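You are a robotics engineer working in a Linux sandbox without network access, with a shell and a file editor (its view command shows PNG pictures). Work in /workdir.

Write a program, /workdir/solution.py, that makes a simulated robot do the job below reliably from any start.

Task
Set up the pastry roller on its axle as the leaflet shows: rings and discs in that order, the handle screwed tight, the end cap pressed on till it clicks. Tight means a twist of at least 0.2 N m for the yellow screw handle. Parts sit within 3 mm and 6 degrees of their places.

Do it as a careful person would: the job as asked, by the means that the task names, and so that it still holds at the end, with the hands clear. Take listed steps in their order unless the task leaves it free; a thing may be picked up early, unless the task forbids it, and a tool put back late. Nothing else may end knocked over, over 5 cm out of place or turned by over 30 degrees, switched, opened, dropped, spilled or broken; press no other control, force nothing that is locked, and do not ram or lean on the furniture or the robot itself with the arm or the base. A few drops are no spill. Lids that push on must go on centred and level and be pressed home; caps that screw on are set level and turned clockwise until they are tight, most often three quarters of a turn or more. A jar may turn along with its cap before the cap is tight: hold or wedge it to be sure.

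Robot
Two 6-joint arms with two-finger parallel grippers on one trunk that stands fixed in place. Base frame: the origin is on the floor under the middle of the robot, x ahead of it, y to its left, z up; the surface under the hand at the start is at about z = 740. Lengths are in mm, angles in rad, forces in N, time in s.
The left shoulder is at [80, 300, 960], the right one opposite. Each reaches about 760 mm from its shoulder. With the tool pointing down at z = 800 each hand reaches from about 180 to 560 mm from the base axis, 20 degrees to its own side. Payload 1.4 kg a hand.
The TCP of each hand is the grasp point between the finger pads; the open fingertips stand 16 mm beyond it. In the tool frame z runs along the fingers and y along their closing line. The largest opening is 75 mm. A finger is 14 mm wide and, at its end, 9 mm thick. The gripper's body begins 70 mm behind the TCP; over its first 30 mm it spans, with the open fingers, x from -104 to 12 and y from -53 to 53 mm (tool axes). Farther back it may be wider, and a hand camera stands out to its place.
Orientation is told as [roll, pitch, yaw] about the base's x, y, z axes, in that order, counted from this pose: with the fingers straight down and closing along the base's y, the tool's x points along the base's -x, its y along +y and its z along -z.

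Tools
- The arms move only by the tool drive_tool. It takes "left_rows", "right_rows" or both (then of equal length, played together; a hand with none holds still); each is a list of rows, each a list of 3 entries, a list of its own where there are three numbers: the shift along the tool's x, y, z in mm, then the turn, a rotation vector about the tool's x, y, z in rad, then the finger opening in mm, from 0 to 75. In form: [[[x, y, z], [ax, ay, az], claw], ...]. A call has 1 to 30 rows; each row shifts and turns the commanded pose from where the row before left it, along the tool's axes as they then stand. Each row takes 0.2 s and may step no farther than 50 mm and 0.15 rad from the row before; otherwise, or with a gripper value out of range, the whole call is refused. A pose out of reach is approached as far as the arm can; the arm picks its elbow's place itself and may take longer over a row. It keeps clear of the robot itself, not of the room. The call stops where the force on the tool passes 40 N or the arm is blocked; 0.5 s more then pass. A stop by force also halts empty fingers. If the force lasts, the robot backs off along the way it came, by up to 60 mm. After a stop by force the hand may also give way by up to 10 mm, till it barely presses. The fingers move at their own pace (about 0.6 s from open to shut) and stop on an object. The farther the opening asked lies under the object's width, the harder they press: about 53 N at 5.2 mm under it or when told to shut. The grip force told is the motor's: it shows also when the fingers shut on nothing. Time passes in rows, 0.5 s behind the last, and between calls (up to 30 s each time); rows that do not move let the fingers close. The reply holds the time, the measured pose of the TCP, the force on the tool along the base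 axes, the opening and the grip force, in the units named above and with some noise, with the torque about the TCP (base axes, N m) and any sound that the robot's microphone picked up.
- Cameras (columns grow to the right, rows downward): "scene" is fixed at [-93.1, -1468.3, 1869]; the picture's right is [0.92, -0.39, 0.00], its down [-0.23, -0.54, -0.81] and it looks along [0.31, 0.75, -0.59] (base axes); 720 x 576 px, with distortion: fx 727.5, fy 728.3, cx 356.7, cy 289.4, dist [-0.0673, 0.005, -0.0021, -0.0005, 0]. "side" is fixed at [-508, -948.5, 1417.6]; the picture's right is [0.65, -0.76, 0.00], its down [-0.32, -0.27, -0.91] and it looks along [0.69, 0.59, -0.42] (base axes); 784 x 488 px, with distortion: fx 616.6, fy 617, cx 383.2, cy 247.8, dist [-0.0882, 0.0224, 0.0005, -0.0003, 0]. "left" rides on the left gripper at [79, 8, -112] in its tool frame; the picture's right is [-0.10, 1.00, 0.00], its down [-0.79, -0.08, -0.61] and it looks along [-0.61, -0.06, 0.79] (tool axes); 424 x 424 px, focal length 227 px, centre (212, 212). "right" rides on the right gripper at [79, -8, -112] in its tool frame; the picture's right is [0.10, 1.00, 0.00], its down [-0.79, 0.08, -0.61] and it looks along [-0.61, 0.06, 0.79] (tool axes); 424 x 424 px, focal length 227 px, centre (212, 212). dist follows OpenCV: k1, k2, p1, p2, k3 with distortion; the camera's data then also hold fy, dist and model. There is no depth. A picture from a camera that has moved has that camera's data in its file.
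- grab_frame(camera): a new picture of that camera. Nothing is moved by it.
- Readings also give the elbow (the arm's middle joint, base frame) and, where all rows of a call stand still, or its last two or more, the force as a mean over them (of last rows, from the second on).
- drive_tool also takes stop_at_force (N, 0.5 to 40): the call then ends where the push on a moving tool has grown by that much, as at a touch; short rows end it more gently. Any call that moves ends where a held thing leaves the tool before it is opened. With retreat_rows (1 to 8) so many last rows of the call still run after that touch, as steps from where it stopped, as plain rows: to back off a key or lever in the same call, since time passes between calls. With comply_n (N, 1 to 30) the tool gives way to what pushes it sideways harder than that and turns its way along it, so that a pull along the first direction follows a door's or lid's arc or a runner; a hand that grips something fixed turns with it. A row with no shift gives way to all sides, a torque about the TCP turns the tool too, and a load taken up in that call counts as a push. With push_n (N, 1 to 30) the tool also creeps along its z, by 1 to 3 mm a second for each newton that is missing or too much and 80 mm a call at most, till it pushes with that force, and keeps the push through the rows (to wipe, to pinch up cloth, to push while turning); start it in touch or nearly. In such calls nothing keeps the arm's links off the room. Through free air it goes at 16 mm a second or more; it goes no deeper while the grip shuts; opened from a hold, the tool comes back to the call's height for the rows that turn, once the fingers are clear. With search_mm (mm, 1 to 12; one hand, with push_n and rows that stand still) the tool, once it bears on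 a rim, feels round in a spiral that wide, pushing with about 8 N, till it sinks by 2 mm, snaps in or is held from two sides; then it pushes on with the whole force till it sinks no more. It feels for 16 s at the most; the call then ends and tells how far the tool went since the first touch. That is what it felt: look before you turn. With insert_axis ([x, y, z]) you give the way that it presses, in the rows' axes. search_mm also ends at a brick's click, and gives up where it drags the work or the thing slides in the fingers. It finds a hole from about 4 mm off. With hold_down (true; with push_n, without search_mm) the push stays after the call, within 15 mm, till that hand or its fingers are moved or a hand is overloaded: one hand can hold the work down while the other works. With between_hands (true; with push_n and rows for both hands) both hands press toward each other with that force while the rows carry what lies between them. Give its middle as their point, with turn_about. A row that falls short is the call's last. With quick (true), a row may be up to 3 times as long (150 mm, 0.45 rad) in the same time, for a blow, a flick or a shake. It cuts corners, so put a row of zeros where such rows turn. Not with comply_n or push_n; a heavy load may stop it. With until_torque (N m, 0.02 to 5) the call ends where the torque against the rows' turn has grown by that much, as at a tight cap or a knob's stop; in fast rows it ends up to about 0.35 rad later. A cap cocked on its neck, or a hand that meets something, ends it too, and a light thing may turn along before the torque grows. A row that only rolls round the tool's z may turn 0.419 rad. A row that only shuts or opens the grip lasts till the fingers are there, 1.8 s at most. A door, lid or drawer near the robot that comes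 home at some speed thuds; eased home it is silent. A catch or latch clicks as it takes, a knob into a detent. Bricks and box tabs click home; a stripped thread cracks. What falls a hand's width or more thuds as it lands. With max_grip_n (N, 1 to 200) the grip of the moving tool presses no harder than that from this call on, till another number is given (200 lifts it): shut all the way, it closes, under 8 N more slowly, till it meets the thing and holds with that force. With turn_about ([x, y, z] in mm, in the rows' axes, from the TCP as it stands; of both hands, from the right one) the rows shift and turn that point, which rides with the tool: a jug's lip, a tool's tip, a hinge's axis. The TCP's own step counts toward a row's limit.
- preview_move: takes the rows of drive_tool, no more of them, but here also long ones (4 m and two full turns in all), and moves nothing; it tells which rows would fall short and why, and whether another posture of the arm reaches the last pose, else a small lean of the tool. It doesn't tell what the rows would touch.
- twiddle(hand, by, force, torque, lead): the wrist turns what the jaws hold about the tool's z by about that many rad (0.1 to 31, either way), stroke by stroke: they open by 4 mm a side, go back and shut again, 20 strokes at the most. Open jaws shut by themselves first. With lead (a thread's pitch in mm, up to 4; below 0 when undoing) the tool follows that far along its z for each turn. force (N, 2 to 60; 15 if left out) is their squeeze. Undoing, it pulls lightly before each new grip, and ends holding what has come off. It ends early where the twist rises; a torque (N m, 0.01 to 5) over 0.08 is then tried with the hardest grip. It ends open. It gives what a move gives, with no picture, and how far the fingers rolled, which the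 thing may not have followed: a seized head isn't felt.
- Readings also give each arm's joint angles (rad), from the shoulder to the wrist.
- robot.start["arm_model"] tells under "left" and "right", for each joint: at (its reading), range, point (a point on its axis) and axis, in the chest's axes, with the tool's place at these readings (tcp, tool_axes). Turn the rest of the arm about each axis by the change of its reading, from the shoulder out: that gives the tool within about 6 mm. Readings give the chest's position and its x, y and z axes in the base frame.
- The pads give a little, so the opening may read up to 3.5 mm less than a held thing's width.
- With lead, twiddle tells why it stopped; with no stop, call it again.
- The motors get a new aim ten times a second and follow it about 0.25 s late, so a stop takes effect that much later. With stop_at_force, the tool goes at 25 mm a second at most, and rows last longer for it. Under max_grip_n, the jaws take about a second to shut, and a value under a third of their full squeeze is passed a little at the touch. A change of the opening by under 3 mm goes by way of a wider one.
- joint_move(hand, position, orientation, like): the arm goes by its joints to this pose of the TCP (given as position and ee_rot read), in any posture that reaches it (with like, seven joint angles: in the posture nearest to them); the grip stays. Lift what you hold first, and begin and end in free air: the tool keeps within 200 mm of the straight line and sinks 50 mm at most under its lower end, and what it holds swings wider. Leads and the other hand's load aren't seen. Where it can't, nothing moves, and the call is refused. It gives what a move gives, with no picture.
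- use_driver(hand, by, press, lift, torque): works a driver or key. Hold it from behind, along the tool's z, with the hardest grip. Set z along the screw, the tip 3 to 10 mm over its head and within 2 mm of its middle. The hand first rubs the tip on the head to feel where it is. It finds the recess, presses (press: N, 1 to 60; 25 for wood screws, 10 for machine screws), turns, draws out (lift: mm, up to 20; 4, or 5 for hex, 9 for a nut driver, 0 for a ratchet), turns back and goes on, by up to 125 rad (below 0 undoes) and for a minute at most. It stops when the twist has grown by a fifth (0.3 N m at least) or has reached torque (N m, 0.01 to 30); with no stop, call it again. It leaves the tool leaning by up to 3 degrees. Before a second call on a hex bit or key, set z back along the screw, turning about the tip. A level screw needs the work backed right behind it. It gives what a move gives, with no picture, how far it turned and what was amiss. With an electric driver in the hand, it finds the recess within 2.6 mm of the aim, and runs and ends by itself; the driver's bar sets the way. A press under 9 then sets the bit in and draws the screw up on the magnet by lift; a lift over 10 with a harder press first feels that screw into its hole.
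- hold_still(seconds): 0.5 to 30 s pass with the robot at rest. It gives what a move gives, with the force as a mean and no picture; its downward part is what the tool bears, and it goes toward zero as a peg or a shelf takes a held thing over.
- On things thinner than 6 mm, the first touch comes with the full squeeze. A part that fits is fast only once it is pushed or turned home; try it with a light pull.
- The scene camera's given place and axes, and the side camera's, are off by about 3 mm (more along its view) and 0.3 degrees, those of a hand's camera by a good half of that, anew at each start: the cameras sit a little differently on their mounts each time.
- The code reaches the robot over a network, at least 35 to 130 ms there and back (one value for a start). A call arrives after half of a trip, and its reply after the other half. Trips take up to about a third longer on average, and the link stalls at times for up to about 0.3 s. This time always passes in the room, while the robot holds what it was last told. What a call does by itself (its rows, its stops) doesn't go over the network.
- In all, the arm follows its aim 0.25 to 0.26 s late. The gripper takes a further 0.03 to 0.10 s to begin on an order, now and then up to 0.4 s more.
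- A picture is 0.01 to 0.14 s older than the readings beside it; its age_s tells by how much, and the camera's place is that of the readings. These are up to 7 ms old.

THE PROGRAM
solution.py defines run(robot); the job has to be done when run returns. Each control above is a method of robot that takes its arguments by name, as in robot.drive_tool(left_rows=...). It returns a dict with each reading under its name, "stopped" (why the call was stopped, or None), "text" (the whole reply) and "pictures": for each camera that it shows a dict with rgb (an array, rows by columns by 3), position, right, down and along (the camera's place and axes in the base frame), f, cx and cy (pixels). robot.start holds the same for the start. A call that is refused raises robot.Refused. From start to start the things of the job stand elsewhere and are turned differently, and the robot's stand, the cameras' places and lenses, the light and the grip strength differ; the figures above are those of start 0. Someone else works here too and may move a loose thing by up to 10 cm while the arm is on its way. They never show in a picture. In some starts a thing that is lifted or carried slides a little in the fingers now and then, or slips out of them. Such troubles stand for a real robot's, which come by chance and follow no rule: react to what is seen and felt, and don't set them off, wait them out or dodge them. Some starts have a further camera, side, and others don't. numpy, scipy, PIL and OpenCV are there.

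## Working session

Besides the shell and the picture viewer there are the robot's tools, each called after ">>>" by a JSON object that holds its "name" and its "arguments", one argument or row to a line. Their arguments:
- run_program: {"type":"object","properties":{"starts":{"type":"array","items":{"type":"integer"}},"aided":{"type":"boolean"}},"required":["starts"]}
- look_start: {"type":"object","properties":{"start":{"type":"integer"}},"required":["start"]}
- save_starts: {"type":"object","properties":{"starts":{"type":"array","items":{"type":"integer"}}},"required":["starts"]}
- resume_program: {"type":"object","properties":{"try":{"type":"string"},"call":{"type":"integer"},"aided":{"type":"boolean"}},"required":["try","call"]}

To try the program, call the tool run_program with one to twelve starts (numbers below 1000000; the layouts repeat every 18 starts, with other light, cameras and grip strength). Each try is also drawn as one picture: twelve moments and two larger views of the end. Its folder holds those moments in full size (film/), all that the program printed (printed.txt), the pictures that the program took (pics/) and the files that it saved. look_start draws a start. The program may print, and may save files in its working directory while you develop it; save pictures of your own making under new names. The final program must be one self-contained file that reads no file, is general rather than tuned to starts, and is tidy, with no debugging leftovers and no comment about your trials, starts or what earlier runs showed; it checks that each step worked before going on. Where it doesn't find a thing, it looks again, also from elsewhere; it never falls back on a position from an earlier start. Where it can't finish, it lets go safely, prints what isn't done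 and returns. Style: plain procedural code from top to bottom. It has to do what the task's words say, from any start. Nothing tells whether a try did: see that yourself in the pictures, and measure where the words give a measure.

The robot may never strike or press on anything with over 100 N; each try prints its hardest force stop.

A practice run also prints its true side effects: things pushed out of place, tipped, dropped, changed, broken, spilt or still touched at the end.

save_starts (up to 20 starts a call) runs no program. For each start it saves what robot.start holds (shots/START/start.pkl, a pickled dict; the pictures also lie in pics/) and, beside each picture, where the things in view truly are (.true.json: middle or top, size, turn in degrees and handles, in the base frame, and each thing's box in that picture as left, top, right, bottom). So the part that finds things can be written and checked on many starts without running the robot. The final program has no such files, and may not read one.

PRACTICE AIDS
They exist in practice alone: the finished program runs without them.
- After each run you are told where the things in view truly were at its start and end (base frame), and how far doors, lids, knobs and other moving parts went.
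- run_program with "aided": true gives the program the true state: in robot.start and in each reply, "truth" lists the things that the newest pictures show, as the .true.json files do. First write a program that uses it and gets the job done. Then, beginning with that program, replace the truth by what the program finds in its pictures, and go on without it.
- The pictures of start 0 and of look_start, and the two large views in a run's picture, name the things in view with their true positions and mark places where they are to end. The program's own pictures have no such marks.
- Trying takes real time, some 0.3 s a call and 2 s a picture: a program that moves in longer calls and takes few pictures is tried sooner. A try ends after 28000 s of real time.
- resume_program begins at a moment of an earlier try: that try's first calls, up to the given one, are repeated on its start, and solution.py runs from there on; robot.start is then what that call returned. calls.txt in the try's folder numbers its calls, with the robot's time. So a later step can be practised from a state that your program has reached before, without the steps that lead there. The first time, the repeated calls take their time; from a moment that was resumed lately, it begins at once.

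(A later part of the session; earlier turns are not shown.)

```bash
cd /workdir && sed -n 1,520p solution.py
```

```text
"""Set up the pastry roller: rings and discs on the axle, handle screwed tight, end cap clicked on.

Lengths are in mm and angles in rad, in the robot's base frame.
"""
from contextlib import suppress

import cv2
import numpy as np
from scipy.optimize import least_squares

TABLE_Z = 740.0
ORDER = ["white", "disc", "orange", "disc", "green", "disc", "blue", "disc", "white"]
NAMES = {"white": "white guide ring", "disc": "fluted disc", "orange": "orange ring", "green": "green ring",
         "blue": "blue ring", "handle": "screw handle", "cap": "end cap"}
HEIGHT = {"white": 10, "disc": 10, "orange": 18, "green": 18, "blue": 18, "handle": 64, "cap": 17.5}
RADIUS = {"white": 28, "disc": 26.5, "orange": 24, "green": 24, "blue": 24, "handle": 17, "cap": 14}
BOARD_HALF, BOARD_TOP, PEG_PITCH, PEG_SEAT = 122.0, 8.0, 86.0, 16.0
AXLE_SEAT, AXLE_TIP, SPIGOT = 74.0, 201.0, 7.0
TIGHT = 0.35  # N m: the twist that the handle must bear, with a margin over the 0.2 asked for
LEAFLET_LEAN = 0.57
PLATE = np.array([35.5, 45.5, 6.5])  # half depth, half width and height of the plate under the axle

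UP = np.array([0.0, 0.0, 1.0])
DOWN = np.diag([-1.0, 1.0, -1.0])
SIDE = {"left": 1, "right": -1}

arms = {}
world = {}


class Unfinished(Exception):
    """The job cannot be taken any further."""


# ---------------------------------------------------------------- geometry

def norm(v):
    return np.sqrt((v * v).sum(-1))


def wrap(angle, period=2 * np.pi):
    return (angle + period / 2) % period - period / 2


def rotation(vector):
    return cv2.Rodrigues(np.asarray(vector, float))[0]


def rotation_vector(R):
    skew = (R[..., [2, 0, 1], [1, 2, 0]] - R[..., [1, 2, 0], [2, 0, 1]]) / 2
    angle = np.arctan2(norm(skew), (np.trace(R, axis1=-2, axis2=-1) - 1) / 2)
    return skew / np.sinc(angle / np.pi)[..., None]


def about(axis, angle):
    """Rotation matrices about base axis 0, 1 or 2."""
    i, j = (axis + 1) % 3, (axis + 2) % 3
    R = np.zeros(np.shape(angle) + (3, 3))
    R[..., axis, axis] = 1
    R[..., i, i] = R[..., j, j] = np.cos(angle)
    R[..., j, i] = np.sin(angle)
    R[..., i, j] = -np.sin(angle)
    return R


def turned(R, v):
    return np.einsum("...ij,...j->...i", R, v)


def attitude(yaw, tilt):
    """Tool axes with a level closing line and the fingers leaning by tilt toward the heading yaw."""
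    return about(2, yaw) @ about(1, -tilt) @ DOWN


def yaw_and_tilt(R):
    yaw = np.arctan2(-R[0, 1], R[1, 1])
    return yaw, np.arctan2(R[0, 2] * np.cos(yaw) + R[1, 2] * np.sin(yaw), -R[2, 2])


def heading(yaw):
    return np.stack([np.cos(yaw), np.sin(yaw), 0 * yaw], -1)


def circle(radius, z, count=36):
    return radius * heading(np.arange(count) * 2 * np.pi / count) + z * UP


def drum(radius, low, high, count=36):
    return np.vstack([circle(radius, low, count), circle(radius, high, count)])


def slab(half, low, high):
    return np.array([[x, y, z] for x in (-half, half) for y in (-half, half) for z in (low, high)], float)


# ---------------------------------------------------------------- arm model

JOINT_LOW = np.array([-2.583, -1.536, 0.035, -1.536, 0.035, -2.059])
JOINT_HIGH = np.array([3.019, 2.059, 3.054, 1.536, 3.107, 2.059])
UPPER_ARM, FOREARM, FOREARM_ANGLE = 264.0, np.hypot(245, 60), np.arctan2(245, 60)
WRIST_DROP, WRIST_TO_TCP = 74.0, np.array([44.0, 0.0, 166.3])

# What sets an arm's true pose apart from its readings, and how large each term is apt to be.
OFFSETS, SHIFT, LEAN, LENGTHS = slice(0, 6), slice(6, 9), slice(9, 11), slice(11, 13)
SAG, TOOL, MOUNT, PLAY = slice(13, 17), slice(17, 20), slice(20, 23), 23
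ERROR_SPREAD = np.r_[0.02, 0.03, 0.03, 0.08, 0.04, 0.04, 20, 8, 8, 0.01, 0.02, 2, 2,
                     [0.005] * 4, [0.8] * 3, [0.003] * 3, 0.0007]
USUAL_PLAY = 0.0024
AS_READ = np.zeros(len(ERROR_SPREAD))


def arm_base(hand, errors):
    return np.array([60.0, 300.0 * SIDE[hand], 960.0]) + errors[SHIFT], rotation([*errors[LEAN], 0])


def link_pitches(q):
    fore = q[..., 1] + q[..., 2] - np.pi / 2
    return q[..., 1], fore + FOREARM_ANGLE, fore + q[..., 3] - np.pi / 2


def joint_errors(q, errors):
    upper, fore, wrist = np.sin(link_pitches(q))
    sag, zero = errors[SAG], 0 * upper
    return errors[OFFSETS] + np.stack([zero, sag[0] * upper + sag[1] * fore, sag[2] * fore,
                                       sag[3] * wrist, zero, zero], -1)


def forward(hand, q, errors):
    """TCP, tool axes and the arm's corner points (elbow, wrist, wrist centre, wrist motor)."""
    side = SIDE[hand]
    q = q + joint_errors(q, errors)
    base, lean = arm_base(hand, errors)
    plane = lean @ about(2, -side * q[..., 0])
    upper, fore, last = (plane @ about(1, pitch) for pitch in link_pitches(q))
    elbow = base + 20 * plane[..., 0] + (UPPER_ARM + errors[LENGTHS][0]) * upper[..., 2]
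    wrist = elbow + (FOREARM + errors[LENGTHS][1]) * fore[..., 2]
    centre = wrist - WRIST_DROP * last[..., 2]
    R = last @ about(0, side * (q[..., 4] - np.pi / 2)) @ about(2, side * q[..., 5]) @ DOWN
    return centre + R @ (WRIST_TO_TCP + errors[TOOL]), R, (elbow, wrist, centre, centre + 62 * last[..., 0])


def inverse(hand, p, R, errors):
    """Joint readings that bring the TCP to this pose; the arm is straight where that is out of reach."""
    side = SIDE[hand]
    base, lean = arm_base(hand, errors)
    centre = (p - R @ (WRIST_TO_TCP + errors[TOOL]) - base) @ lean
    swing = np.arctan2(centre[..., 1], centre[..., 0])
    M = about(2, -swing) @ lean.T @ R @ DOWN
    pitch = np.arctan2(M[..., 0, 2], M[..., 2, 2])
    out = norm(centre[..., :2]) - 20 + WRIST_DROP * np.sin(pitch)
    up = centre[..., 2] + WRIST_DROP * np.cos(pitch)
    a, b = np.array([UPPER_ARM, FOREARM]) + errors[LENGTHS]
    bend = np.arccos(np.clip((out ** 2 + up ** 2 - a * a - b * b) / (2 * a * b), -1, 0.999))
    shoulder = np.arctan2(out, up) - np.arctan2(b * np.sin(bend), a + b * np.cos(bend))
    q = np.stack([-side * swing, shoulder, np.pi / 2 + bend - FOREARM_ANGLE,
                  np.pi / 2 + pitch - shoulder - bend + FOREARM_ANGLE,
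                  np.pi / 2 - side * np.arcsin(np.clip(M[..., 1, 2], -1, 1)),
                  side * np.arctan2(M[..., 1, 0], M[..., 1, 1])], -1)
    return q - joint_errors(q - joint_errors(q, errors), errors)


def link_angles(q, play, errors):
    """The first joint's link trails its motor by some play, on the side it last moved from."""
    return q - np.multiply.outer(play, np.eye(6)[0]) * (USUAL_PLAY + errors[PLAY])


def tool_pose(hand):
    arm = arms[hand]
    return forward(hand, link_angles(arm["q"], arm["play"], arm["errors"]), arm["errors"])[:2]


def camera_pose(hand, q, play, errors):
    p, R, _ = forward(hand, link_angles(q, play, errors), errors)
    place, axes = arms[hand]["camera"]
    R = R @ rotation(errors[MOUNT])
    return p + R @ place, R @ axes



# ---------------------------------------------------------------- moving

FRICTION_LAG = np.array([3.4, 11, 7, 6, 6.5, 6]) / 1000
STIFFNESS = np.array([80, 90, 80, 40, 12, 12]) * 1000.0


def meet_arm(start, hand):
    """Set up an arm's state from the first readings."""
    roll, pitch, yaw = start[hand + "_ee_rot"]
    R, picture = about(2, yaw) @ about(1, pitch) @ about(0, roll) @ DOWN, start["pictures"][hand]
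    q = np.delete(start[hand + "_joint angles"], 2)
    mount = (picture["position"] - np.array(start[hand + "_position"])) @ R, R.T @ axes_of(picture)
    arms[hand] = {"q": q, "aim": q, "lag": np.zeros(6), "bias": np.zeros(6), "play": 0.0, "errors": AS_READ,
                  "claw": 75.0, "width": start[hand + "_width"], "held": None, "sightings": [],
                  "failed grasps": [], "told": mount, "camera": mount}


def note(hand, reply, path=None):
    """Take in the readings after a move that went along this path of joint angles."""
    arm, q = arms[hand], np.delete(reply[hand + "_joint angles"], 2)
    swings = [q[0]] if path is None else path[:, 0] + np.linspace(1, 0, len(path), False)[::-1] * (q[0] - path[-1, 0])
    for step in np.diff([arm["q"][0], *swings]):
        arm["play"] = np.clip(arm["play"] + step / USUAL_PLAY, -1, 1)
    arm.update(q=q, width=reply[hand + "_width"], force=np.array(reply[hand + "_wrist_force"]),
               torque=np.array(reply[hand + "_ft_torque"]))
    world["heard"] += reply["text"].partition("heard:")[2].partition("\n")[0]


def lead(hand, path, push):
    """Aims for these joint angles that lead by the joints' friction, and by what presses the hand down with push."""
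    arm, aims = arms[hand], []
    for step, q in zip(np.diff([arm["q"], *path], axis=0), path):
        arm["lag"] = arm["lag"] + (np.sign(step) * FRICTION_LAG - arm["lag"]) * (1 - np.exp(-abs(step) / 0.0015))
        heights = forward(hand, q + 0.001 * np.eye(7, 6), AS_READ)[0][:, 2] * 1000
        aims.append(q + arm["bias"] + arm["lag"] - push * (heights[:6] - heights[6]) / STIFFNESS)
    p, R, _ = forward(hand, np.array([arm["aim"], aims[0]]), AS_READ)
    extra = int(max(norm(p[1] - p[0]) / 40, norm(rotation_vector(R[0].T @ R[1])) / 0.135))
    return np.vstack([np.linspace(arm["aim"], aims[0], extra + 1, endpoint=False), aims])


def drive(robot, hand, aims, path=None, **options):
    """Send the arm through these aims, of which the first is its present one. True unless it was stopped."""
    arm = arms[hand]
    p, R, _ = forward(hand, np.array(aims), AS_READ)
    rows = [[((p[i + 1] - p[i]) @ R[i]).tolist(), rotation_vector(R[i].T @ R[i + 1]).tolist(), float(arm["claw"])]
            for i in range(len(aims) - 1)]
    reply = robot.drive_tool(**{hand + "_rows": rows}, **options)
    note(hand, reply, None if reply["stopped"] else path)
    arm["aim"], fell_short = aims[-1], "out of reach" in reply["text"]
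    if reply["stopped"] or fell_short:
        arm.update(aim=arm["q"], lag=np.zeros(6), bias=np.zeros(6))
    if fell_short:
        with suppress(robot.Refused):  # an absolute move makes the robot's aim known again
            robot.joint_move(hand=hand, position=list(reply[hand + "_position"]),
                             orientation=list(reply[hand + "_ee_rot"]), like=list(reply[hand + "_joint angles"]))
    return not reply["stopped"]


def follow(robot, hand, path, push=None, **options):
    """Drive through these joint angles, one row each. True unless the arm was stopped.

    A push tells that the hand is in touch with something. In free air the arm's sag is learnt from where it ends.
    """
    arm = arms[hand]
    for first in range(0, len(path), 26):
        stretch = path[first:first + 26]
        if not drive(robot, hand, lead(hand, stretch, push or 0), stretch, **options):
            return False
    if push is None:
        miss = path[-1] - arm["q"]
        arm["bias"] = arm["bias"] + 0.6 * miss / max(1, abs(miss).max() / 0.02)
    return True


def eased(hand, first, last):
    """Joint angles from one posture to another, starting and ending gently."""
    p, R, _ = forward(hand, np.linspace(first, last, 9), AS_READ)
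    turn = max(norm(rotation_vector(R[i].T @ R[i + 1])) for i in range(8))
    count = int(8 * max(norm(np.diff(p, axis=0)).max() / 26, turn / 0.075)) + 2
    return first + (last - first) * (0.5 - 0.5 * np.cos(np.arange(1, count + 1) * np.pi / count))[:, None]


def trace(robot, hand, places, axes, **options):
    """Move the TCP through these poses, one row each."""
    arm = arms[hand]
    path = inverse(hand, places, axes, arm["errors"])
    play, link = arm["play"], link_angles(arm["q"], arm["play"], arm["errors"])[0]
    for q in path:
        play, link = np.clip(play + (q[0] - link) / 0.0006, -1, 1), q[0]
        q[0] += play * (USUAL_PLAY + arm["errors"][PLAY])
    return follow(robot, hand, path, **options)


def glide(robot, hand, p, R, step=12.0, **options):
    """Move the TCP in a straight line."""
    p0, R0 = tool_pose(hand)
    turn = rotation_vector(R @ R0.T)
    count = int(max(norm(p - p0) / step, norm(turn) / 0.06)) + 1
    shares = np.arange(1, count + 1) / count
    axes = np.array([rotation(share * turn) @ R0 for share in shares])
    return trace(robot, hand, p0 + shares[:, None] * (p - p0), axes, **options)


def settle(robot, hand, p, R, across=1.0, upright=1.2):
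    """Correct for the joints' friction until the TCP rests at this pose. False if it stays clearly short of it."""
    for _ in range(8):
        miss = tool_pose(hand)[0] - p
        if norm(miss[:2]) < across and abs(miss[2]) < upright:
            break
        glide(robot, hand, p, R)
    return norm(tool_pose(hand)[0] - p) < 4.5


def relax(robot, hand):
    """Stop pressing: bring the aim back to where the hand is."""
    follow(robot, hand, np.array([arms[hand]["q"]] * 2), push=0)


def set_claw(robot, hand, opening, force=200):
    arms[hand]["claw"] = opening
    drive(robot, hand, [arms[hand]["aim"]] * 3, max_grip_n=force)


# ---------------------------------------------------------------- keeping clear

SHELF = np.array([[-70, -425, 790], [162, 425, 860]])
MAST = np.array([-46, 0])


def hand_balls(hand, opening):
    """The gripper and its camera as balls (x, y, z, radius) in the tool frame; the first 16 are the fingertips."""
    rows = [(11.5, -2.5, 2.5, 9, 2), (4, -9, 2, 10, 3), (-5, -20, 1, 13, 3), (-18, -38, 1, 17, 4),
            (-33, -60, 0.5, 21, 5), (-48, -84, 0, 25, 6), (-64, -93, 0, 26, 6)]
    balls = [[x, side * (opening + thick) / 2, z, thick / 2 + 0.5]
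             for z, low, high, thick, count in rows for x in np.linspace(low, high, count) for side in (-1, 1)]
    balls += [[x, y, -87, 18] for x in np.linspace(-88, -4, 4) for y in np.linspace(-38, 38, 4)]
    balls += [[-44, 0, z, 33] for z in (-120, -150)] + [[x, 8 * SIDE[hand], -112, 11] for x in (15, 40)]
    return np.array(balls + [[79, 8 * SIDE[hand], -112, 20]], float)


def arm_balls(hand, q, opening, held=None):
    """Centres and radii of balls that cover the hand, what it holds, the wrist and the forearm."""
    p, R, (elbow, wrist, centre, motor) = forward(hand, q, arms[hand]["errors"])
    balls = hand_balls(hand, opening)
    if held:
        rim = RADIUS[held["kind"]] - 8
        points = held["p"] + drum(rim, 6, max(6, HEIGHT[held["kind"]] - 6), 6) @ held["R"].T
        balls = np.vstack([balls, np.c_[points, np.full(len(points), 8)]])
    across = 14 * heading(np.pi / 2 - SIDE[hand] * q[..., 0])
    links = [wrist + share * (elbow - wrist) + side * across for share in (0, 0.13, 0.27, 0.45) for side in (-1, 1)]
    links += [centre, motor, (centre + wrist) / 2, wrist + 0.65 * (elbow - wrist)]
    centres = np.concatenate([p[..., None, :] + balls[:, :3] @ np.swapaxes(R, -1, -2), np.stack(links, -2)], -2)
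    return centres, np.r_[balls[:, 3], [35] * 8, [38] * 4]


def posts(skip=None):
    """What stands on the table as upright cylinders: x, y, radius, top."""
    found = [[*part["p"][:2], RADIUS[part["kind"]], part["p"][2] + HEIGHT[part["kind"]] + 25 * norm(part["R"][:2, 2])]
             for part in world["parts"] + world["stack"] if part is not skip]
    found += [[*peg[:2], 12, peg[2] + 7] for peg in pegs()]
    if "axle" in world:
        x, y, z = world["axle"]["p"]
        found += [[x, y, 26, z + 45], [x, y, 17, z + AXLE_SEAT], [x, y, 6, z + AXLE_TIP]]
    else:
        found += [[*world["board"]["p"][:2], 400, TABLE_Z + AXLE_TIP]]
    return np.array(found)


def outside(excess):
    return norm(np.maximum(excess, 0)) + np.minimum(excess.max(-1), 0)


def clearance(hand, q, opening, held=None, skip=None, floor=TABLE_Z, slack=0.05):
    """Least room between the arm in these postures and all else; far below zero where a joint is near its limit."""
    reachable = ((q > JOINT_LOW + slack) & (q < JOINT_HIGH - slack)).all(-1) & (q[..., 2] > 0.4 + slack)
    result = np.full(reachable.shape, -99.0)
    q = q[reachable]
    centres, radii = arm_balls(hand, q, opening, held)
    height = centres[..., 2]
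    fingertips = np.arange(len(radii)) < 16
    room = height - floor + 20 * fingertips * (floor == TABLE_Z)
    room = np.minimum(room, np.hypot(on_map(world["from clutter"], centres), np.maximum(height - TABLE_Z - 45, 0))
                      + 99 * fingertips)
    as_read = centres + (forward(hand, q, AS_READ)[0] - forward(hand, q, arms[hand]["errors"])[0])[:, None]
    for points in (centres, as_read):
        room = np.minimum(room, outside(np.maximum(SHELF[0] - points, points - SHELF[1])) - 7)
    room = np.minimum(room, norm(centres[..., :2] - MAST) - 90)
    on_board = abs((centres - world["board"]["p"]) @ world["board"]["R"]) - [BOARD_HALF, BOARD_HALF, BOARD_TOP]
    room = np.minimum(room, outside(on_board) + 10 * (on_board[..., :2].max(-1) < 0) * fingertips)
    room = np.minimum(room, np.maximum(before_leaflet(centres), height - TABLE_Z - 270))
    if "axle" in world:
        room = np.minimum(room, outside(abs(from_stand(centres)) - PLATE - 1))
    room = np.minimum(room, norm(abs(centres[..., :2]) - [60, 300]) - 66 + np.maximum(height - 1010, 0))
    for x, y, radius, top in posts(skip):
        aside, above = np.hypot(centres[..., 0] - x, centres[..., 1] - y) - radius, height - top
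        room = np.minimum(room, np.hypot(np.maximum(aside, 0), np.maximum(above, 0)))
    other = "left" if hand == "right" else "right"
    if other != world["at work"]:  # else it is parked before this arm moves
        for point in forward(other, arms[other]["q"], AS_READ)[2]:
            room = np.minimum(room, norm(centres - point) - 110)
    result[reachable] = (room - radii).min(-1)
    return result


def overstretch(q):
    """A penalty for postures in which the arm is so straight that it sags."""
    return 30 * np.maximum(0.9 - q[..., 2], 0)


def usual_margin(hand):
    return 22 if len(arms[hand]["sightings"]) > 2 else 50


def find_way(hand, goal, margin):
    """The shortest way to a posture, by up to two detours, that keeps this margin: a list of legs, or None."""
    arm = arms[hand]

    def room(q, slack=-1.0):
        return clearance(hand, q, max(arm["width"], arm["claw"]), arm["held"], floor=TABLE_Z + 1, slack=slack)

    def length(first, last):
        return norm((last - first) * [450, 400, 350, 150, 120, 80])

    def passable(first, last):
        way = np.linspace(first, last, int(length(first, last) / min(14, margin)) + 2)
        needed = np.min([0 * way[:, 0] + margin] + [free - 3 + 0.12 * length(q, way) for q, free in ends], 0)
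        return (room(way) >= needed).all()

    def detours(q):
        p, R, _ = forward(hand, q, arm["errors"])
        shifts = np.array([[-back, aside, up] for up in (0, 40, 90, 160, 240) for back in (0, 50, 110, 180, 260)
                           for aside in (0, -70, 70)])[1:] @ about(2, -SIDE[hand] * q[0]).T
        options = inverse(hand, p + shifts, np.array([R] * len(shifts)), arm["errors"])
        return [q] + [option for option in options[room(options, 0.0) > margin] if passable(q, option)]

    ends = [(q, room(q[None])[0]) for q in (arm["q"], goal)]
    if passable(arm["q"], goal):
        return [(arm["q"], goal)]
    arrivals = detours(goal)
    ways = [[arm["q"], a, b, goal] for a in detours(arm["q"]) for b in arrivals]
    for way in sorted(ways, key=lambda way: sum(map(length, way, way[1:])))[:400]:
        if passable(way[1], way[2]):
            return [(first, last) for first, last in zip(way, way[1:]) if first is not last]
    return None


def travel(robot, hand, goal):
    """Go to a posture, keeping clear of everything. False if there is no way or the move was stopped."""
    for margin in usual_margin(hand) * np.array([1, 0.55, 0.25]):
        legs = find_way(hand, goal, margin)
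        if legs:
            path = np.vstack([eased(hand, *leg) for leg in legs] + [goal] * 3)
            return follow(robot, hand, path) and abs(arms[hand]["q"] - goal).max() < 0.15
    return False


def park(robot, hand):
    """Swing an arm out to its own side, clear of the work and of the fixed cameras' view."""
    yaw = 0.8 * SIDE[hand]
    p = np.array([60, 300 * SIDE[hand], 1070]) + 220 * heading(np.float64(yaw))
    return travel(robot, hand, inverse(hand, p, attitude(yaw, 0.35), AS_READ))

# ---------------------------------------------------------------- pictures

def colour_masks(image):
    red, green, blue = np.moveaxis(image, -1, 0)
    warm, mild, value = np.log(red / green), np.log(green / blue), image.max(-1)
    grey = (abs(warm - 0.01) < 0.09) & (abs(mild - 0.01) < 0.14)
    masks = {
        "yellow": (mild > 0.7) & (warm < 0.12 + 0.16 * mild) & (warm > -0.1) & (value > 45),
        "orange": (warm > 0.42) & (mild > 0.45) & (warm > 0.2 + 0.2 * mild) & (value > 60),
        "green": (warm < -0.25) & (mild > 0.38) & (value > 25),
        "blue": (mild < -0.2) & (warm < -0.2) & (value > 30),
        "white": grey & (value > 125),
        "grey": grey & (value > 45),
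        "black": (value < 85) & (abs(warm) < 0.25) & (abs(mild) < 0.25),
        "wood": (warm > 0.13) & (warm < 0.5) & (mild > 0.15) & (mild < 0.62) & (value > 45),
        "table": (warm < -0.09) & (warm > -0.3) & (mild > -0.06) & (mild < 0.22) & (value > 70),
    }
    return {name: mask.astype(np.float32) for name, mask in masks.items()}


def axes_of(picture):
    u, _, v = np.linalg.svd(np.array([picture["right"], picture["down"], picture["along"]]).T)
    return u @ v


def balance(raw, camera):
    """Gains that give the table top its mint colour.

    It is the greenest large patch of pale pixels. Where it is not in view, the camera's last gains are kept.
    """
    warm, mild = np.log(raw[..., 0] / raw[..., 1]), np.log(raw[..., 1] / raw[..., 2])
    warm = np.where((warm > -0.45) & (mild > -0.03) & (mild < 0.3) & (raw[..., 1] > 70), warm, 1)
    table = warm < min(np.percentile(warm, 2.5) + 0.1, 0.02)
    if table.mean() > 0.04:
        tints = world["tints"].setdefault(camera, [])
        tints.append(np.median(warm[table]))
        if tints[-1] < np.percentile(tints, 25) + 0.05:
            world["gains"][camera] = np.float32([142, 170, 162]) / np.median(raw[table], 0)
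    return world["gains"].get(camera, np.float32(1))


def develop(picture, camera):
    """Turn a picture into a view: colours balanced and sorted into masks."""
    raw = picture["rgb"].astype(np.float32) + 2
    image = raw * balance(raw[::2, ::2], camera)
    return {"image": image, "masks": colour_masks(image), "p": np.array(picture["position"], float),
            "R": axes_of(picture), "f": np.array([picture["f"], picture.get("fy", picture["f"])]),
            "centre": np.array([picture["cx"], picture["cy"]]) - 0.5,
            "dist": np.array(picture.get("dist", np.zeros(5)), float), "in_front": []}


def project(view, points):
    local = (points - view["p"]) @ view["R"]
    flat = local[..., :2] / np.maximum(local[..., 2:], 5)
    if view["dist"].any():
        (k1, k2, p1, p2, k3), x, y = view["dist"], flat[..., 0], flat[..., 1]
        r = np.minimum(x * x + y * y, 2)
        stretch = 1 + r * (k1 + r * (k2 + r * k3))
        flat = np.stack([x * stretch + 2 * p1 * x * y + p2 * (r + 2 * x * x),
                         y * stretch + p1 * (r + 2 * y * y) + 2 * p2 * x * y], -1)
    return view["centre"] + view["f"] * flat


def back_project(view, pixels, z):
    flat = cv2.undistortPoints(((pixels - view["centre"]) / view["f"])[:, None], np.eye(3), view["dist"])[:, 0]
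    rays = np.c_[flat, np.ones(len(flat))] @ view["R"].T
    return view["p"] + rays * ((z - view["p"][2]) / np.minimum(rays[:, 2:], -1e-3))


def sample(image, pixels):
    grid = pixels.reshape(-1, pixels.shape[-2], 2).astype(np.float32)
    values = [cv2.remap(image, grid[i:i + 30000], None, cv2.INTER_LINEAR) for i in range(0, len(grid), 30000)]
    return np.concatenate(values).reshape(pixels.shape[:-1] + image.shape[2:])


def in_picture(view, pixels, border=4):
    size = np.array(view["image"].shape[1::-1])
    return ((pixels > border) & (pixels < size - 1 - border)).all(-1)
```

```bash
cd /workdir && sed -n 520,940p solution.py
```

```text
# ---------------------------------------------------------------- shapes

def ring_shape(colour, face, radius, bevel):
    return [(colour, np.vstack([drum(face, 0, 18), drum(radius, bevel, 18 - bevel)]))]


FINGERTIP = np.array([[6.5, 0, 14.5], [6.5, 2.5, 14.5], [-5, 0, 15.4], [7.1, 0, -12], [7.1, 6.7, -12], [-26.7, 0, -12]])
FINGER = np.vstack([FINGERTIP, [[x, y, -66] for x in (-68, 12) for y in (0, 34)]])
PALM = np.array([[x, y, z] for x in (-104, 14) for y in (-72, 72) for z in (-100, -64)], float)


def finger_pair(finger, opening):
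    return [(finger + [0, opening / 2, 0]) * [1, side, 1] for side in (-1, 1)]


# Each kind of thing as convex pieces with their colours, standing on its own origin.
SHAPES = {
    "white": [("white", circle(28.2, 9.7))],
    "disc": [("yellow", drum(13, 0, 10))]
            + [("yellow", drum(9.5, 4.1, 6.5, 24) + centre) for centre in circle(16.75, 0, 12)],
    "orange": ring_shape("orange", 20.6, 23.2, 1.5),
    "green": ring_shape("green", 21.2, 23.5, 2.3),
    "blue": ring_shape("blue", 21.3, 23.8, 1.5),
    "handle": [("yellow", np.vstack([drum(16.2, 0, 6), drum(17, 0.8, 5.2)])),
               ("yellow", drum(13.9, 6, 57, 6)), ("yellow", drum(4.5, 57, 64))],
    "cap": [("black", np.vstack([drum(13.6, 0, 13), circle(10, 15.7)]))],
    "fingertips": [("black", tip) for tip in finger_pair(FINGERTIP, 75)],
    "board": [("wood", slab(121.75, 1.2, 7))],
    "plate": [("any", slab(1, 0, 1) * PLATE)],
    "column": [("grey", drum(24, 0, 70))],
    "axle": [("yellow", drum(16.6, 69.6, AXLE_SEAT)), ("yellow", drum(12.9, 45, 69.6)),
             ("any", drum(5.9, AXLE_SEAT, 185)), ("any", drum(3.5, 185, AXLE_TIP))],
}
SHAPES.update({"close " + kind: SHAPES[kind] + [("any", circle(6.8, HEIGHT[kind]))] for kind in ORDER})
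SHAPES.update({"close white": [("any", drum(27.8, 0.4, 9.6)), ("any", circle(27.8, 9.7)), ("any", circle(6.8, 10))],
               "close handle": SHAPES["handle"], "close cap": SHAPES["cap"]})
SYMMETRY = {"disc": np.pi / 6, "handle": np.pi / 3}


def new_thing(kind, p, yaw=0.0):
    return {"kind": kind, "p": np.array(p, float), "R": about(2, yaw)}


def pieces(thing):
    shape = thing.get("shape") or SHAPES[thing["kind"]]
    return [(colour, thing["p"] + points @ thing["R"].T) for colour, points in shape]


def paint(canvas, view, points, value):
    pixels = np.clip(project(view, points), -3000, 3000)
    cv2.fillConvexPoly(canvas, cv2.convexHull(np.int32(np.round(pixels * 16))), value, shift=4)


def outline(view, points):
    """Points along a convex piece's outline, two pixels apart, with their outward normals."""
    pixels = project(view, points)
    first = cv2.convexHull(pixels.astype(np.float32), returnPoints=False).ravel()
    second = np.append(first[1:], first[0])
    sides = pixels[second] - pixels[first]
    lengths = norm(sides)
    ends = np.append(0, np.cumsum(lengths))
    places = np.arange(1, ends[-1], max(2, ends[-1] / 500))
    k = np.searchsorted(ends, places) - 1
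    share = ((places - ends[k]) / lengths[k])[:, None]
    normals = sides[k, ::-1] * [1, -1] / lengths[k, None]
    return points[first[k]] * (1 - share) + points[second[k]] * share, normals


def visible_outlines(view, things, others):
    """The stretches of the things' outlines that nothing known hides: {(index, colour): (points, normals)}."""
    layers = [(norm(points.mean(0) - view["p"]) + 1e4 * (thing["kind"] == "board"), index, colour, points)
              for index, thing in enumerate(things + others) for colour, points in pieces(thing)
              if ((points - view["p"]) @ view["R"][:, 2]).min() > 15]
    layers.sort(key=lambda layer: -layer[0])
    canvas = np.full(view["image"].shape[:2], -1, np.int32)
    for rank, points in enumerate([layer[3] for layer in layers] + view["in_front"]):
        paint(canvas, view, points, min(rank, len(layers)))
    colours = np.array([layer[2] for layer in layers] + ["", ""])
    stretches = {}
    for rank, (_, index, colour, points) in enumerate(layers):
        if index < len(things):
            points, normals = outline(view, points)
            stretches.setdefault((index, colour), []).append(np.c_[points, normals, np.full(len(points), rank)])
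    found = {}
    for (index, colour), table in stretches.items():
        points, normals, rank = np.split(np.vstack(table), [3, 5], 1)
        pixels, rank = project(view, points), rank[:, 0]
        free = in_picture(view, pixels)
        for step in (1.6, 3):
            column, row = np.int32(np.round(pixels + step * normals) * free[:, None]).T
            beyond = canvas[row, column]
            free &= (beyond <= rank) & ((colours[beyond] != colour) | (beyond == rank) | (colour == "any"))
        if free.any():
            found[index, colour] = points[free], normals[free]
    return found


def find_edges(view, colour, pixels, normals, reach):
    """How far along each normal the edge of this colour lies, and whether there is one."""
    steps = np.arange(-reach - 2.5, reach + 2.6, 0.5)
    line = pixels[:, None] + steps[:, None] * normals[:, None]
    profile, rows, k = sample(view["image"], line), np.arange(len(line)), np.arange(5, len(steps) - 5)
    contrast = np.minimum(norm(profile[:, k - 2] - profile[:, k + 2]) / 22, 1.2)
    contrast += 0.002 * norm(profile[:, k - 1] - profile[:, k + 1])
    if colour != "any":
        total = np.c_[np.zeros(len(line)), np.cumsum(sample(view["masks"][colour], line), 1)]
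        coloured = (total[:, k] - total[:, k - 5] - total[:, k + 6] + total[:, k + 1]) / 5
        contrast = 0.6 * (contrast + coloured) if view.get("close up") else coloured
    best = np.argmax(contrast - 0.25 * abs(steps[k]) / reach, 1)
    window = profile[rows[:, None], k[best, None] + np.arange(-5, 6)]
    found = contrast[rows, best] > 0.6
    if colour == "wood":  # the board's side is dark, so only the table's green is told from it
        found &= colour_masks(window[:, -2:].mean(1) + 1)["table"] > 0
        window = window @ [[-0.8], [1], [0]]
    inside, outside = window[:, :2].mean(1), window[:, -2:].mean(1)
    jump = inside - outside
    share = np.einsum("nsc,nc->ns", window - outside[:, None], jump) / (norm(jump)[:, None] ** 2 + 1)
    offsets = steps[k[best]] - 2.75 + 0.5 * np.clip(share, 0, 1).sum(1)
    return offsets, found & (norm(jump) > 12) & in_picture(view, pixels + offsets[:, None] * normals)


def nudged(body, change):
    return {**body, "p": body["p"] + change[:3], "R": rotation(change[3:]) @ body["R"]}


def align(view, things, spreads, camera_spread=0.0, others=(), reaches=(6, 4, 2.5, 2)):
    """Fit the things and the camera to the picture's edges.

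    A spread is a 6 x 6 matrix, or its diagonal, that tells how far a body may shift and turn.
    Gives the fitted view (with the count of matched edge points as its support), the fitted things,
    the share of each outline that was matched, and the covariance.
    """
    prior = np.zeros((6 * len(things) + 7,) * 2)
    for i, spread in enumerate([camera_spread, *spreads]):
        prior[6 * i:6 * i + 6, 6 * i:6 * i + 6] = spread if np.ndim(spread) == 2 else np.eye(6) * spread
    prior[-1, -1] = 0.25
    x, information = np.zeros(len(prior)), np.eye(len(prior))
    matched, expected = np.zeros(len(things)), np.zeros(len(things))

    def bodies():
        change = (prior @ x)[:-1].reshape(-1, 6)
        return nudged(view, change[0]), [nudged(thing, c) for thing, c in zip(things, change[1:])]

    for reach in reaches:
        seen, placed = bodies()
        rows, misses, owners = [np.zeros((0, len(x)))], [np.zeros(0)], [np.zeros(0, int)]
        expected[:] = 0
        for (index, colour), (points, normals) in visible_outlines(seen, placed, list(others)).items():
            pixels = project(seen, points)
            offsets, found = find_edges(seen, colour, pixels, normals, reach)
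            slope = 10 * turned(project(seen, points[:, None] + 0.1 * np.eye(3)) - pixels[:, None], normals)
            row = np.zeros((len(points), len(x)))
            row[:, :6] = -np.c_[slope, np.cross(points - seen["p"], slope)]
            row[:, 6 * index + 6:6 * index + 12] = np.c_[slope, np.cross(points - placed[index]["p"], slope)]
            row[:, -1] = 1
            rows.append(row[found] @ prior)
            misses.append(offsets[found])
            owners.append(np.full(found.sum(), index))
            expected[index] += len(points)
        rows, misses, owners = np.vstack(rows), np.concatenate(misses), np.concatenate(owners)
        misses = misses + rows[:, :-1] @ x[:-1]
        for scale in (reach, reach / 2, reach / 3, reach / 3):
            weights = 1 / (1 + ((misses - rows @ x) / scale) ** 2) / max(0.8, reach / 3) ** 2
            information = np.eye(len(x)) + rows.T @ (rows * weights[:, None])
            x = np.linalg.solve(information, rows.T @ (weights * misses))
        matched = np.bincount(owners, abs(misses - rows @ x) < 1, len(things))
    seen, placed = bodies()
    covariance = prior @ np.linalg.inv(information) @ prior.T
    return {**seen, "support": matched.sum()}, placed, matched / np.maximum(expected, 12), covariance


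def fit_thing(view, thing, spread, others=(), reaches=(8, 5, 3, 2, 2)):
    """Fit one thing, trying its lobes or corners both ways. Gives the thing and the share matched."""
    turns = (0, SYMMETRY[thing["kind"]] / 2) if thing["kind"] in SYMMETRY else (0,)
    fits = [align(view, [{**thing, "R": thing["R"] @ about(2, turn)}], [spread], 0.0, others, reaches)
            for turn in turns]
    best = max(fits, key=lambda fit: fit[2][0])
    return best[1][0], best[2][0]


def fit_closely(view, part, spread, others=(), reaches=(3, 2, 2)):
    """Fit a part that is nearly in place, also by its hole and by edges that gloss or shade has paled."""
    model = {**part, "kind": "close " + part["kind"]}
    _, (fitted,), (share,), _ = align({**view, "close up": True}, [model], [spread], 0.0, others, reaches)
    return {**fitted, "kind": part["kind"], "score": share}


# ---------------------------------------------------------------- finding things

def in_workspace(p):
    reach = np.minimum(*(norm(p[..., :2] - [60, 300 * side]) for side in SIDE.values()))
    inside = (p[..., 0] > 120) & (reach < 800)
    return inside & (before_leaflet(p) > 0) if "leaflet" in world else inside


def before_leaflet(p):
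    """How far a point lies in front of the leaning leaflet, or beside it."""
    foot, toward, half_width = world["leaflet"]
    aside = abs((p - foot) @ np.cross(UP, toward)) - half_width
    return np.maximum(0.87 * ((foot - p) @ toward + LEAFLET_LEAN * (p[..., 2] - TABLE_Z)), aside)


def open_mask(view, colour, known):
    """A colour's mask without the pixels that the fingers or known things account for."""
    hidden = np.zeros(view["image"].shape[:2], np.uint8)
    for points in view["in_front"] + [points for thing in known for _, points in pieces(thing)]:
        if ((points - view["p"]) @ view["R"][:, 2]).min() > 5:
            paint(hidden, view, points, 1)
    return view["masks"][colour] * (1 - cv2.dilate(hidden, np.ones((3, 3), np.uint8)))


def spot(view, kind, z, known=(), R=np.eye(3)):
    """Places at height z where a patch has this kind's colour, size and shape: (score, place), best first."""
    colour = SHAPES[kind][0][0]
    body = np.vstack([points for c, points in SHAPES[kind] if c == colour])
    body = body[::max(1, len(body) // 40)] @ R.T
    middle = (body.min(0) + body.max(0)) / 2
    mask, ground = open_mask(view, colour, known), np.maximum(view["masks"]["table"], view["masks"]["wood"])
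    pixels = np.argwhere(mask > 0)[:, ::-1].astype(float)
    if not len(pixels):
        return []
    cells = np.round((back_project(view, pixels, z + middle[2]) - middle) / 3) @ [1, 1j, 0]
    places = np.unique(cells)
    places = np.c_[3 * places.real, 3 * places.imag, np.full(len(places), z)]
    places = places[in_workspace(places)]
    if len(places):
        places = places[sample(ground, project(view, places[:, None] + middle + circle(42, 0, 10))).mean(1) > 0.15]
    if not len(places):
        return []
    corners = project(view, places[:, None] + body)
    rim = np.take_along_axis(corners, np.argmax(corners @ circle(1, 0, 16)[:, :2].T, 1)[..., None], 1)
    centre = (rim.min(1, keepdims=True) + rim.max(1, keepdims=True)) / 2
    spokes = rim - centre
    inner = np.concatenate([centre + share * spokes for share in (0.6, 0.8)], 1)
    outer = centre + spokes * (1.2 + 1.5 / (norm(spokes)[..., None] + 0.1))
    score = sample(mask, inner).mean(1) * (1 - sample(mask, outer).mean(1)) * (norm(spokes).mean(1) > 3)
    if kind == "axle":
        score *= sample(view["masks"]["grey"], project(view, places[:, None] + circle(30, 10, 12))).mean(1)
    else:
        score *= np.minimum(1, sample(ground, outer).mean(1) / 0.5)
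    found = []
    while score.max() > 0.3 and len(found) < 8:
        best = np.argmax(score)
        found.append((score[best], places[best]))
        score[norm(places - places[best]) < 36] = 0
    return found


def find_board(view):
    """The peg board as the best square of wood and parts on the table: (score, thing)."""
    grid = np.stack(np.meshgrid(np.arange(0, 900, 4.0), np.arange(-800, 800, 4.0), TABLE_Z + BOARD_TOP), -1)[:, :, 0]
    pixels, masks = project(view, grid), view["masks"]
    plan = sample(masks["wood"] + 0.7 * (masks["yellow"] - masks["table"]), pixels)
    offsets = np.stack(np.meshgrid(*[np.arange(-200, 201, 4.0)] * 2, 0), -1)[:, :, 0]
    best = (0, None)
    for yaw in np.arange(0, np.pi / 2, 0.04):
        edge = abs(offsets @ about(2, yaw)).max(-1)
        inner, outer = edge < BOARD_HALF, (edge >= BOARD_HALF) & (edge < BOARD_HALF + 20)
        score = cv2.filter2D(plan, -1, np.float32(inner / inner.sum() - 0.6 * outer / outer.sum()))
        score *= in_workspace(grid)
        k = np.unravel_index(np.argmax(score), score.shape)
        if score[k] > best[0]:
            best = (score[k], new_thing("board", grid[k] - BOARD_TOP * UP, yaw))
    return best


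def foot_line(origin, yaw, distance, span):
    """Points along the foot of a leaflet that lies this far toward yaw, the way toward it and the way up its face."""
    along, across = heading(yaw)[..., None, :], heading(yaw + np.pi / 2)[..., None, :]
    return origin + distance[..., None, None] * along + span[:, None] * across, along, LEAFLET_LEAN * along + UP


def find_leaflet(view):
    """The leaflet behind the board, roughly: the middle of its foot, the heading toward it, and its half width."""
    yaw, distance = np.meshgrid(np.arange(-1.6, 1.61, 0.035), np.arange(170, 460, 5.0))
    foot, along, slope = foot_line(world["board"]["p"], yaw, distance, np.linspace(-130, 130, 27))
    grey = view["image"].mean(-1)
    inked = np.float32(cv2.morphologyEx(grey, cv2.MORPH_BLACKHAT, np.ones((9, 9), np.uint8)) > 35)
    face = np.concatenate([project(view, foot + height * slope) for height in range(30, 200, 20)], -2)
    score = (sample(view["masks"]["table"], project(view, foot - 12 * along)).mean(-1)
             * sample(view["masks"]["grey"], project(view, foot + 10 * slope)).mean(-1)
             * sample(view["masks"]["grey"], face).mean(-1) * np.minimum(1, 8 * sample(inked, face).mean(-1)))
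    k = np.unravel_index(np.argmax(score), score.shape)
    return foot[k].mean(0), along[k][0], 1000.0


def refine_leaflet(views):
    """Set the leaflet's foot on the line where the views show the table meeting paper, up to where bare table shows."""
    middle, toward, _ = world["leaflet"]
    yaw, distance = np.meshgrid(np.arctan2(toward[1], toward[0]) + np.arange(-0.3, 0.31, 0.015), np.arange(-45, 46, 3))
    foot, along, slope = foot_line(middle, yaw, distance, np.arange(-600, 601, 15))
    meeting = sum(sample(view["masks"]["table"], project(view, foot - gap * along))
                  * sample(view["masks"]["grey"], project(view, foot + gap * slope))
                  for view in views for gap in (4, 8, 14))
    k = np.unravel_index(np.argmax(meeting[..., 25:56].sum(-1)), yaw.shape)
    bare = on_map(world["bare"], foot[k] + 20 * along[k])
    paper = np.flatnonzero(np.convolve((meeting[k] > 0.5) & ~bare, np.ones(3), "same") > 2)
    if len(paper) > 10:
        first, last = foot[k][paper[[0, -1]]]
        world["leaflet"] = (first + last) / 2, along[k][0], norm(last - first) / 2 + 45


def pegs():
    board = world["board"]
    grid = np.array([[i * PEG_PITCH, j * PEG_PITCH, PEG_SEAT] for i in (-1, 0, 1) for j in (-1, 0, 1)])
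    return board["p"] + grid @ board["R"].T


def beyond_board(p):
    """How far a place lies outside the board's edge; below zero on it."""
    return abs((p - world["board"]["p"]) @ world["board"]["R"])[..., :2].max(-1) - BOARD_HALF


def from_stand(p):
    """A place in the axes of the plate under the axle."""
    return (p - world["axle"]["p"]) @ world["axle"]["plate"]


def ground_at(p):
    return TABLE_Z + BOARD_TOP * (beyond_board(p) < 0)


TABLE_GRID = np.stack(np.meshgrid(np.arange(-200, 1000, 8.0), np.arange(-900, 900, 8.0), TABLE_Z), -1)[:, :, 0]


def mark_bare(view):
    """Note where a view shows the bare table. All else, but for the job's own things, counts as clutter."""
    world["bare"] |= sample(open_mask(view, "table", []), project(view, TABLE_GRID)) > 0.9
    world["bare"] |= beyond_board(TABLE_GRID) < 20
    for part in world["parts"]:
        world["bare"] |= norm((TABLE_GRID - part["p"])[..., :2]) < RADIUS[part["kind"]] + 20
    if "axle" in world:
        world["bare"] |= (abs(from_stand(TABLE_GRID)) < PLATE + 20).all(-1)
    bare = cv2.morphologyEx(np.uint8(world["bare"]), cv2.MORPH_CLOSE, np.ones((3, 3), np.uint8))
    core = cv2.findNonZero(cv2.erode(bare, np.ones((5, 5), np.uint8)))
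    clutter = cv2.fillConvexPoly(np.zeros_like(bare), cv2.convexHull(core), 1) > bare
    world["from clutter"] = 8 * cv2.distanceTransform(np.uint8(~clutter), cv2.DIST_L2, 3)


def on_map(chart, p):
    """What a chart of the table holds at these places."""
    cells = np.int32(np.round((p - TABLE_GRID[0, 0])[..., 1::-1] / 8))
    row, column = np.moveaxis(np.clip(cells, 0, np.array(chart.shape) - 1), -1, 0)
    return chart[row, column]


def fixtures():
    """The axle with all that is on it as one thing, in a list that is empty until the axle is found."""
    shape, top = SHAPES["axle"][:2], AXLE_SEAT
    for part in world["stack"]:
        shape += [(colour, points @ part["R"].T + top * UP) for colour, points in SHAPES[part["kind"]]]
        top += HEIGHT[part["kind"]]
    shape += [(colour, np.maximum(points, [-99, -99, top])) for colour, points in SHAPES["axle"][2:]
              if points[:, 2].max() > top]
    return [{**world["axle"], "shape": shape}] if "axle" in world else []


def rests_level(kind, p):
    """Whether a part at this place has a peg's seat, the board or the table under it."""
    from_peg = norm((pegs() - p)[:, :2]).min()
    if p[2] == TABLE_Z + PEG_SEAT:
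        return kind in ORDER and from_peg < 9
    return p[2] == ground_at(p) and (from_peg - 12 if p[2] > TABLE_Z else beyond_board(p)) > RADIUS[kind] - 5


def can_lean(part):
    """Whether a part leans no more than it can, and has a peg, an edge or another part to lean on."""
    p = part["p"]
    gaps = [abs(beyond_board(p)), norm((pegs() - p)[:, :2]).min() - 12]
    gaps += [outside(abs(from_stand(p)[:2]) - PLATE[:2])] if "axle" in world else []
    gaps += [gap - RADIUS[other["kind"]] for other in world["parts"] if (gap := norm((other["p"] - p)[:2])) > 12]
    return part["R"][2, 2] > 0.78 and min(gaps) < RADIUS[part["kind"]] + 4


def examine(view, guess, others):
    """Fit a part to a view: level on what lies under it or, where that fits clearly worse, leaning."""
    kind, half = guess["kind"], HEIGHT[guess["kind"]] / 2
    rough, coloured = fit_thing(view, guess, [8, 8, 5, 0.15, 0.15, 0.12], others)
    free = fit_closely(view, rough, [4, 4, 4, 0.1, 0.1, 0.1], others, (4, 3, 2, 2))
    fits = [{**free, "score": free["score"] - (0.12 if can_lean(free) else 0.45), "level": False}]
    for z in (TABLE_Z, TABLE_Z + BOARD_TOP, TABLE_Z + PEG_SEAT):
        p = back_project(view, project(view, free["p"] + half * free["R"][:, 2])[None], z + half)[0]
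        p[2] = z
        if rests_level(kind, p):
            level = new_thing(kind, p, np.arctan2(free["R"][1, 0], free["R"][0, 0]))
            fits.append({**fit_closely(view, level, [4, 4, 0, 0, 0, 0.1], others, (4, 3, 2, 2)), "level": True})
    best = max(fits, key=lambda fit: fit["score"])
    return {**best, "score": min(best["score"], coloured + 0.25)}


def candidates(view, kinds):
    """Rough places where a view shows something like a part of these kinds, best first."""
    found = [{**new_thing(kind, p), "score": score}
             for kind in kinds for score, p in spot(view, kind, TABLE_Z + BOARD_TOP, fixtures())]
    return sorted(found, key=lambda thing: -thing["score"])


def in_plain_sight(view, thing):
    """Whether a view shows nearly all of a thing's outline, large enough to judge it."""
    points = thing["p"] + drum(RADIUS[thing["kind"]], 0, HEIGHT[thing["kind"]], 8) @ thing["R"].T
    if norm(thing["p"] - view["p"]) > 2.2 * view["f"][0] or not in_picture(view, project(view, points)).all():
        return False
    hidden = np.zeros(view["image"].shape[:2], np.uint8)
    for front in view["in_front"]:
        paint(hidden, view, front, 255)
    return sample(hidden, project(view, points)).mean() < 20


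def has_gone(view, part):
    """Whether a view shows the bare table or board where a part was."""
    kind = part["kind"]
    middle = part["p"] + drum(0.6 * RADIUS[kind], 0.3 * HEIGHT[kind], 0.7 * HEIGHT[kind], 8) @ part["R"].T
    ground = view["masks"]["table"] + view["masks"]["wood"]
    return in_plain_sight(view, part) and sample(ground, project(view, middle)).mean() > 0.8


def update_parts(view):
    """Bring the list of loose parts in line with a hand camera's view."""
    seen = []
```

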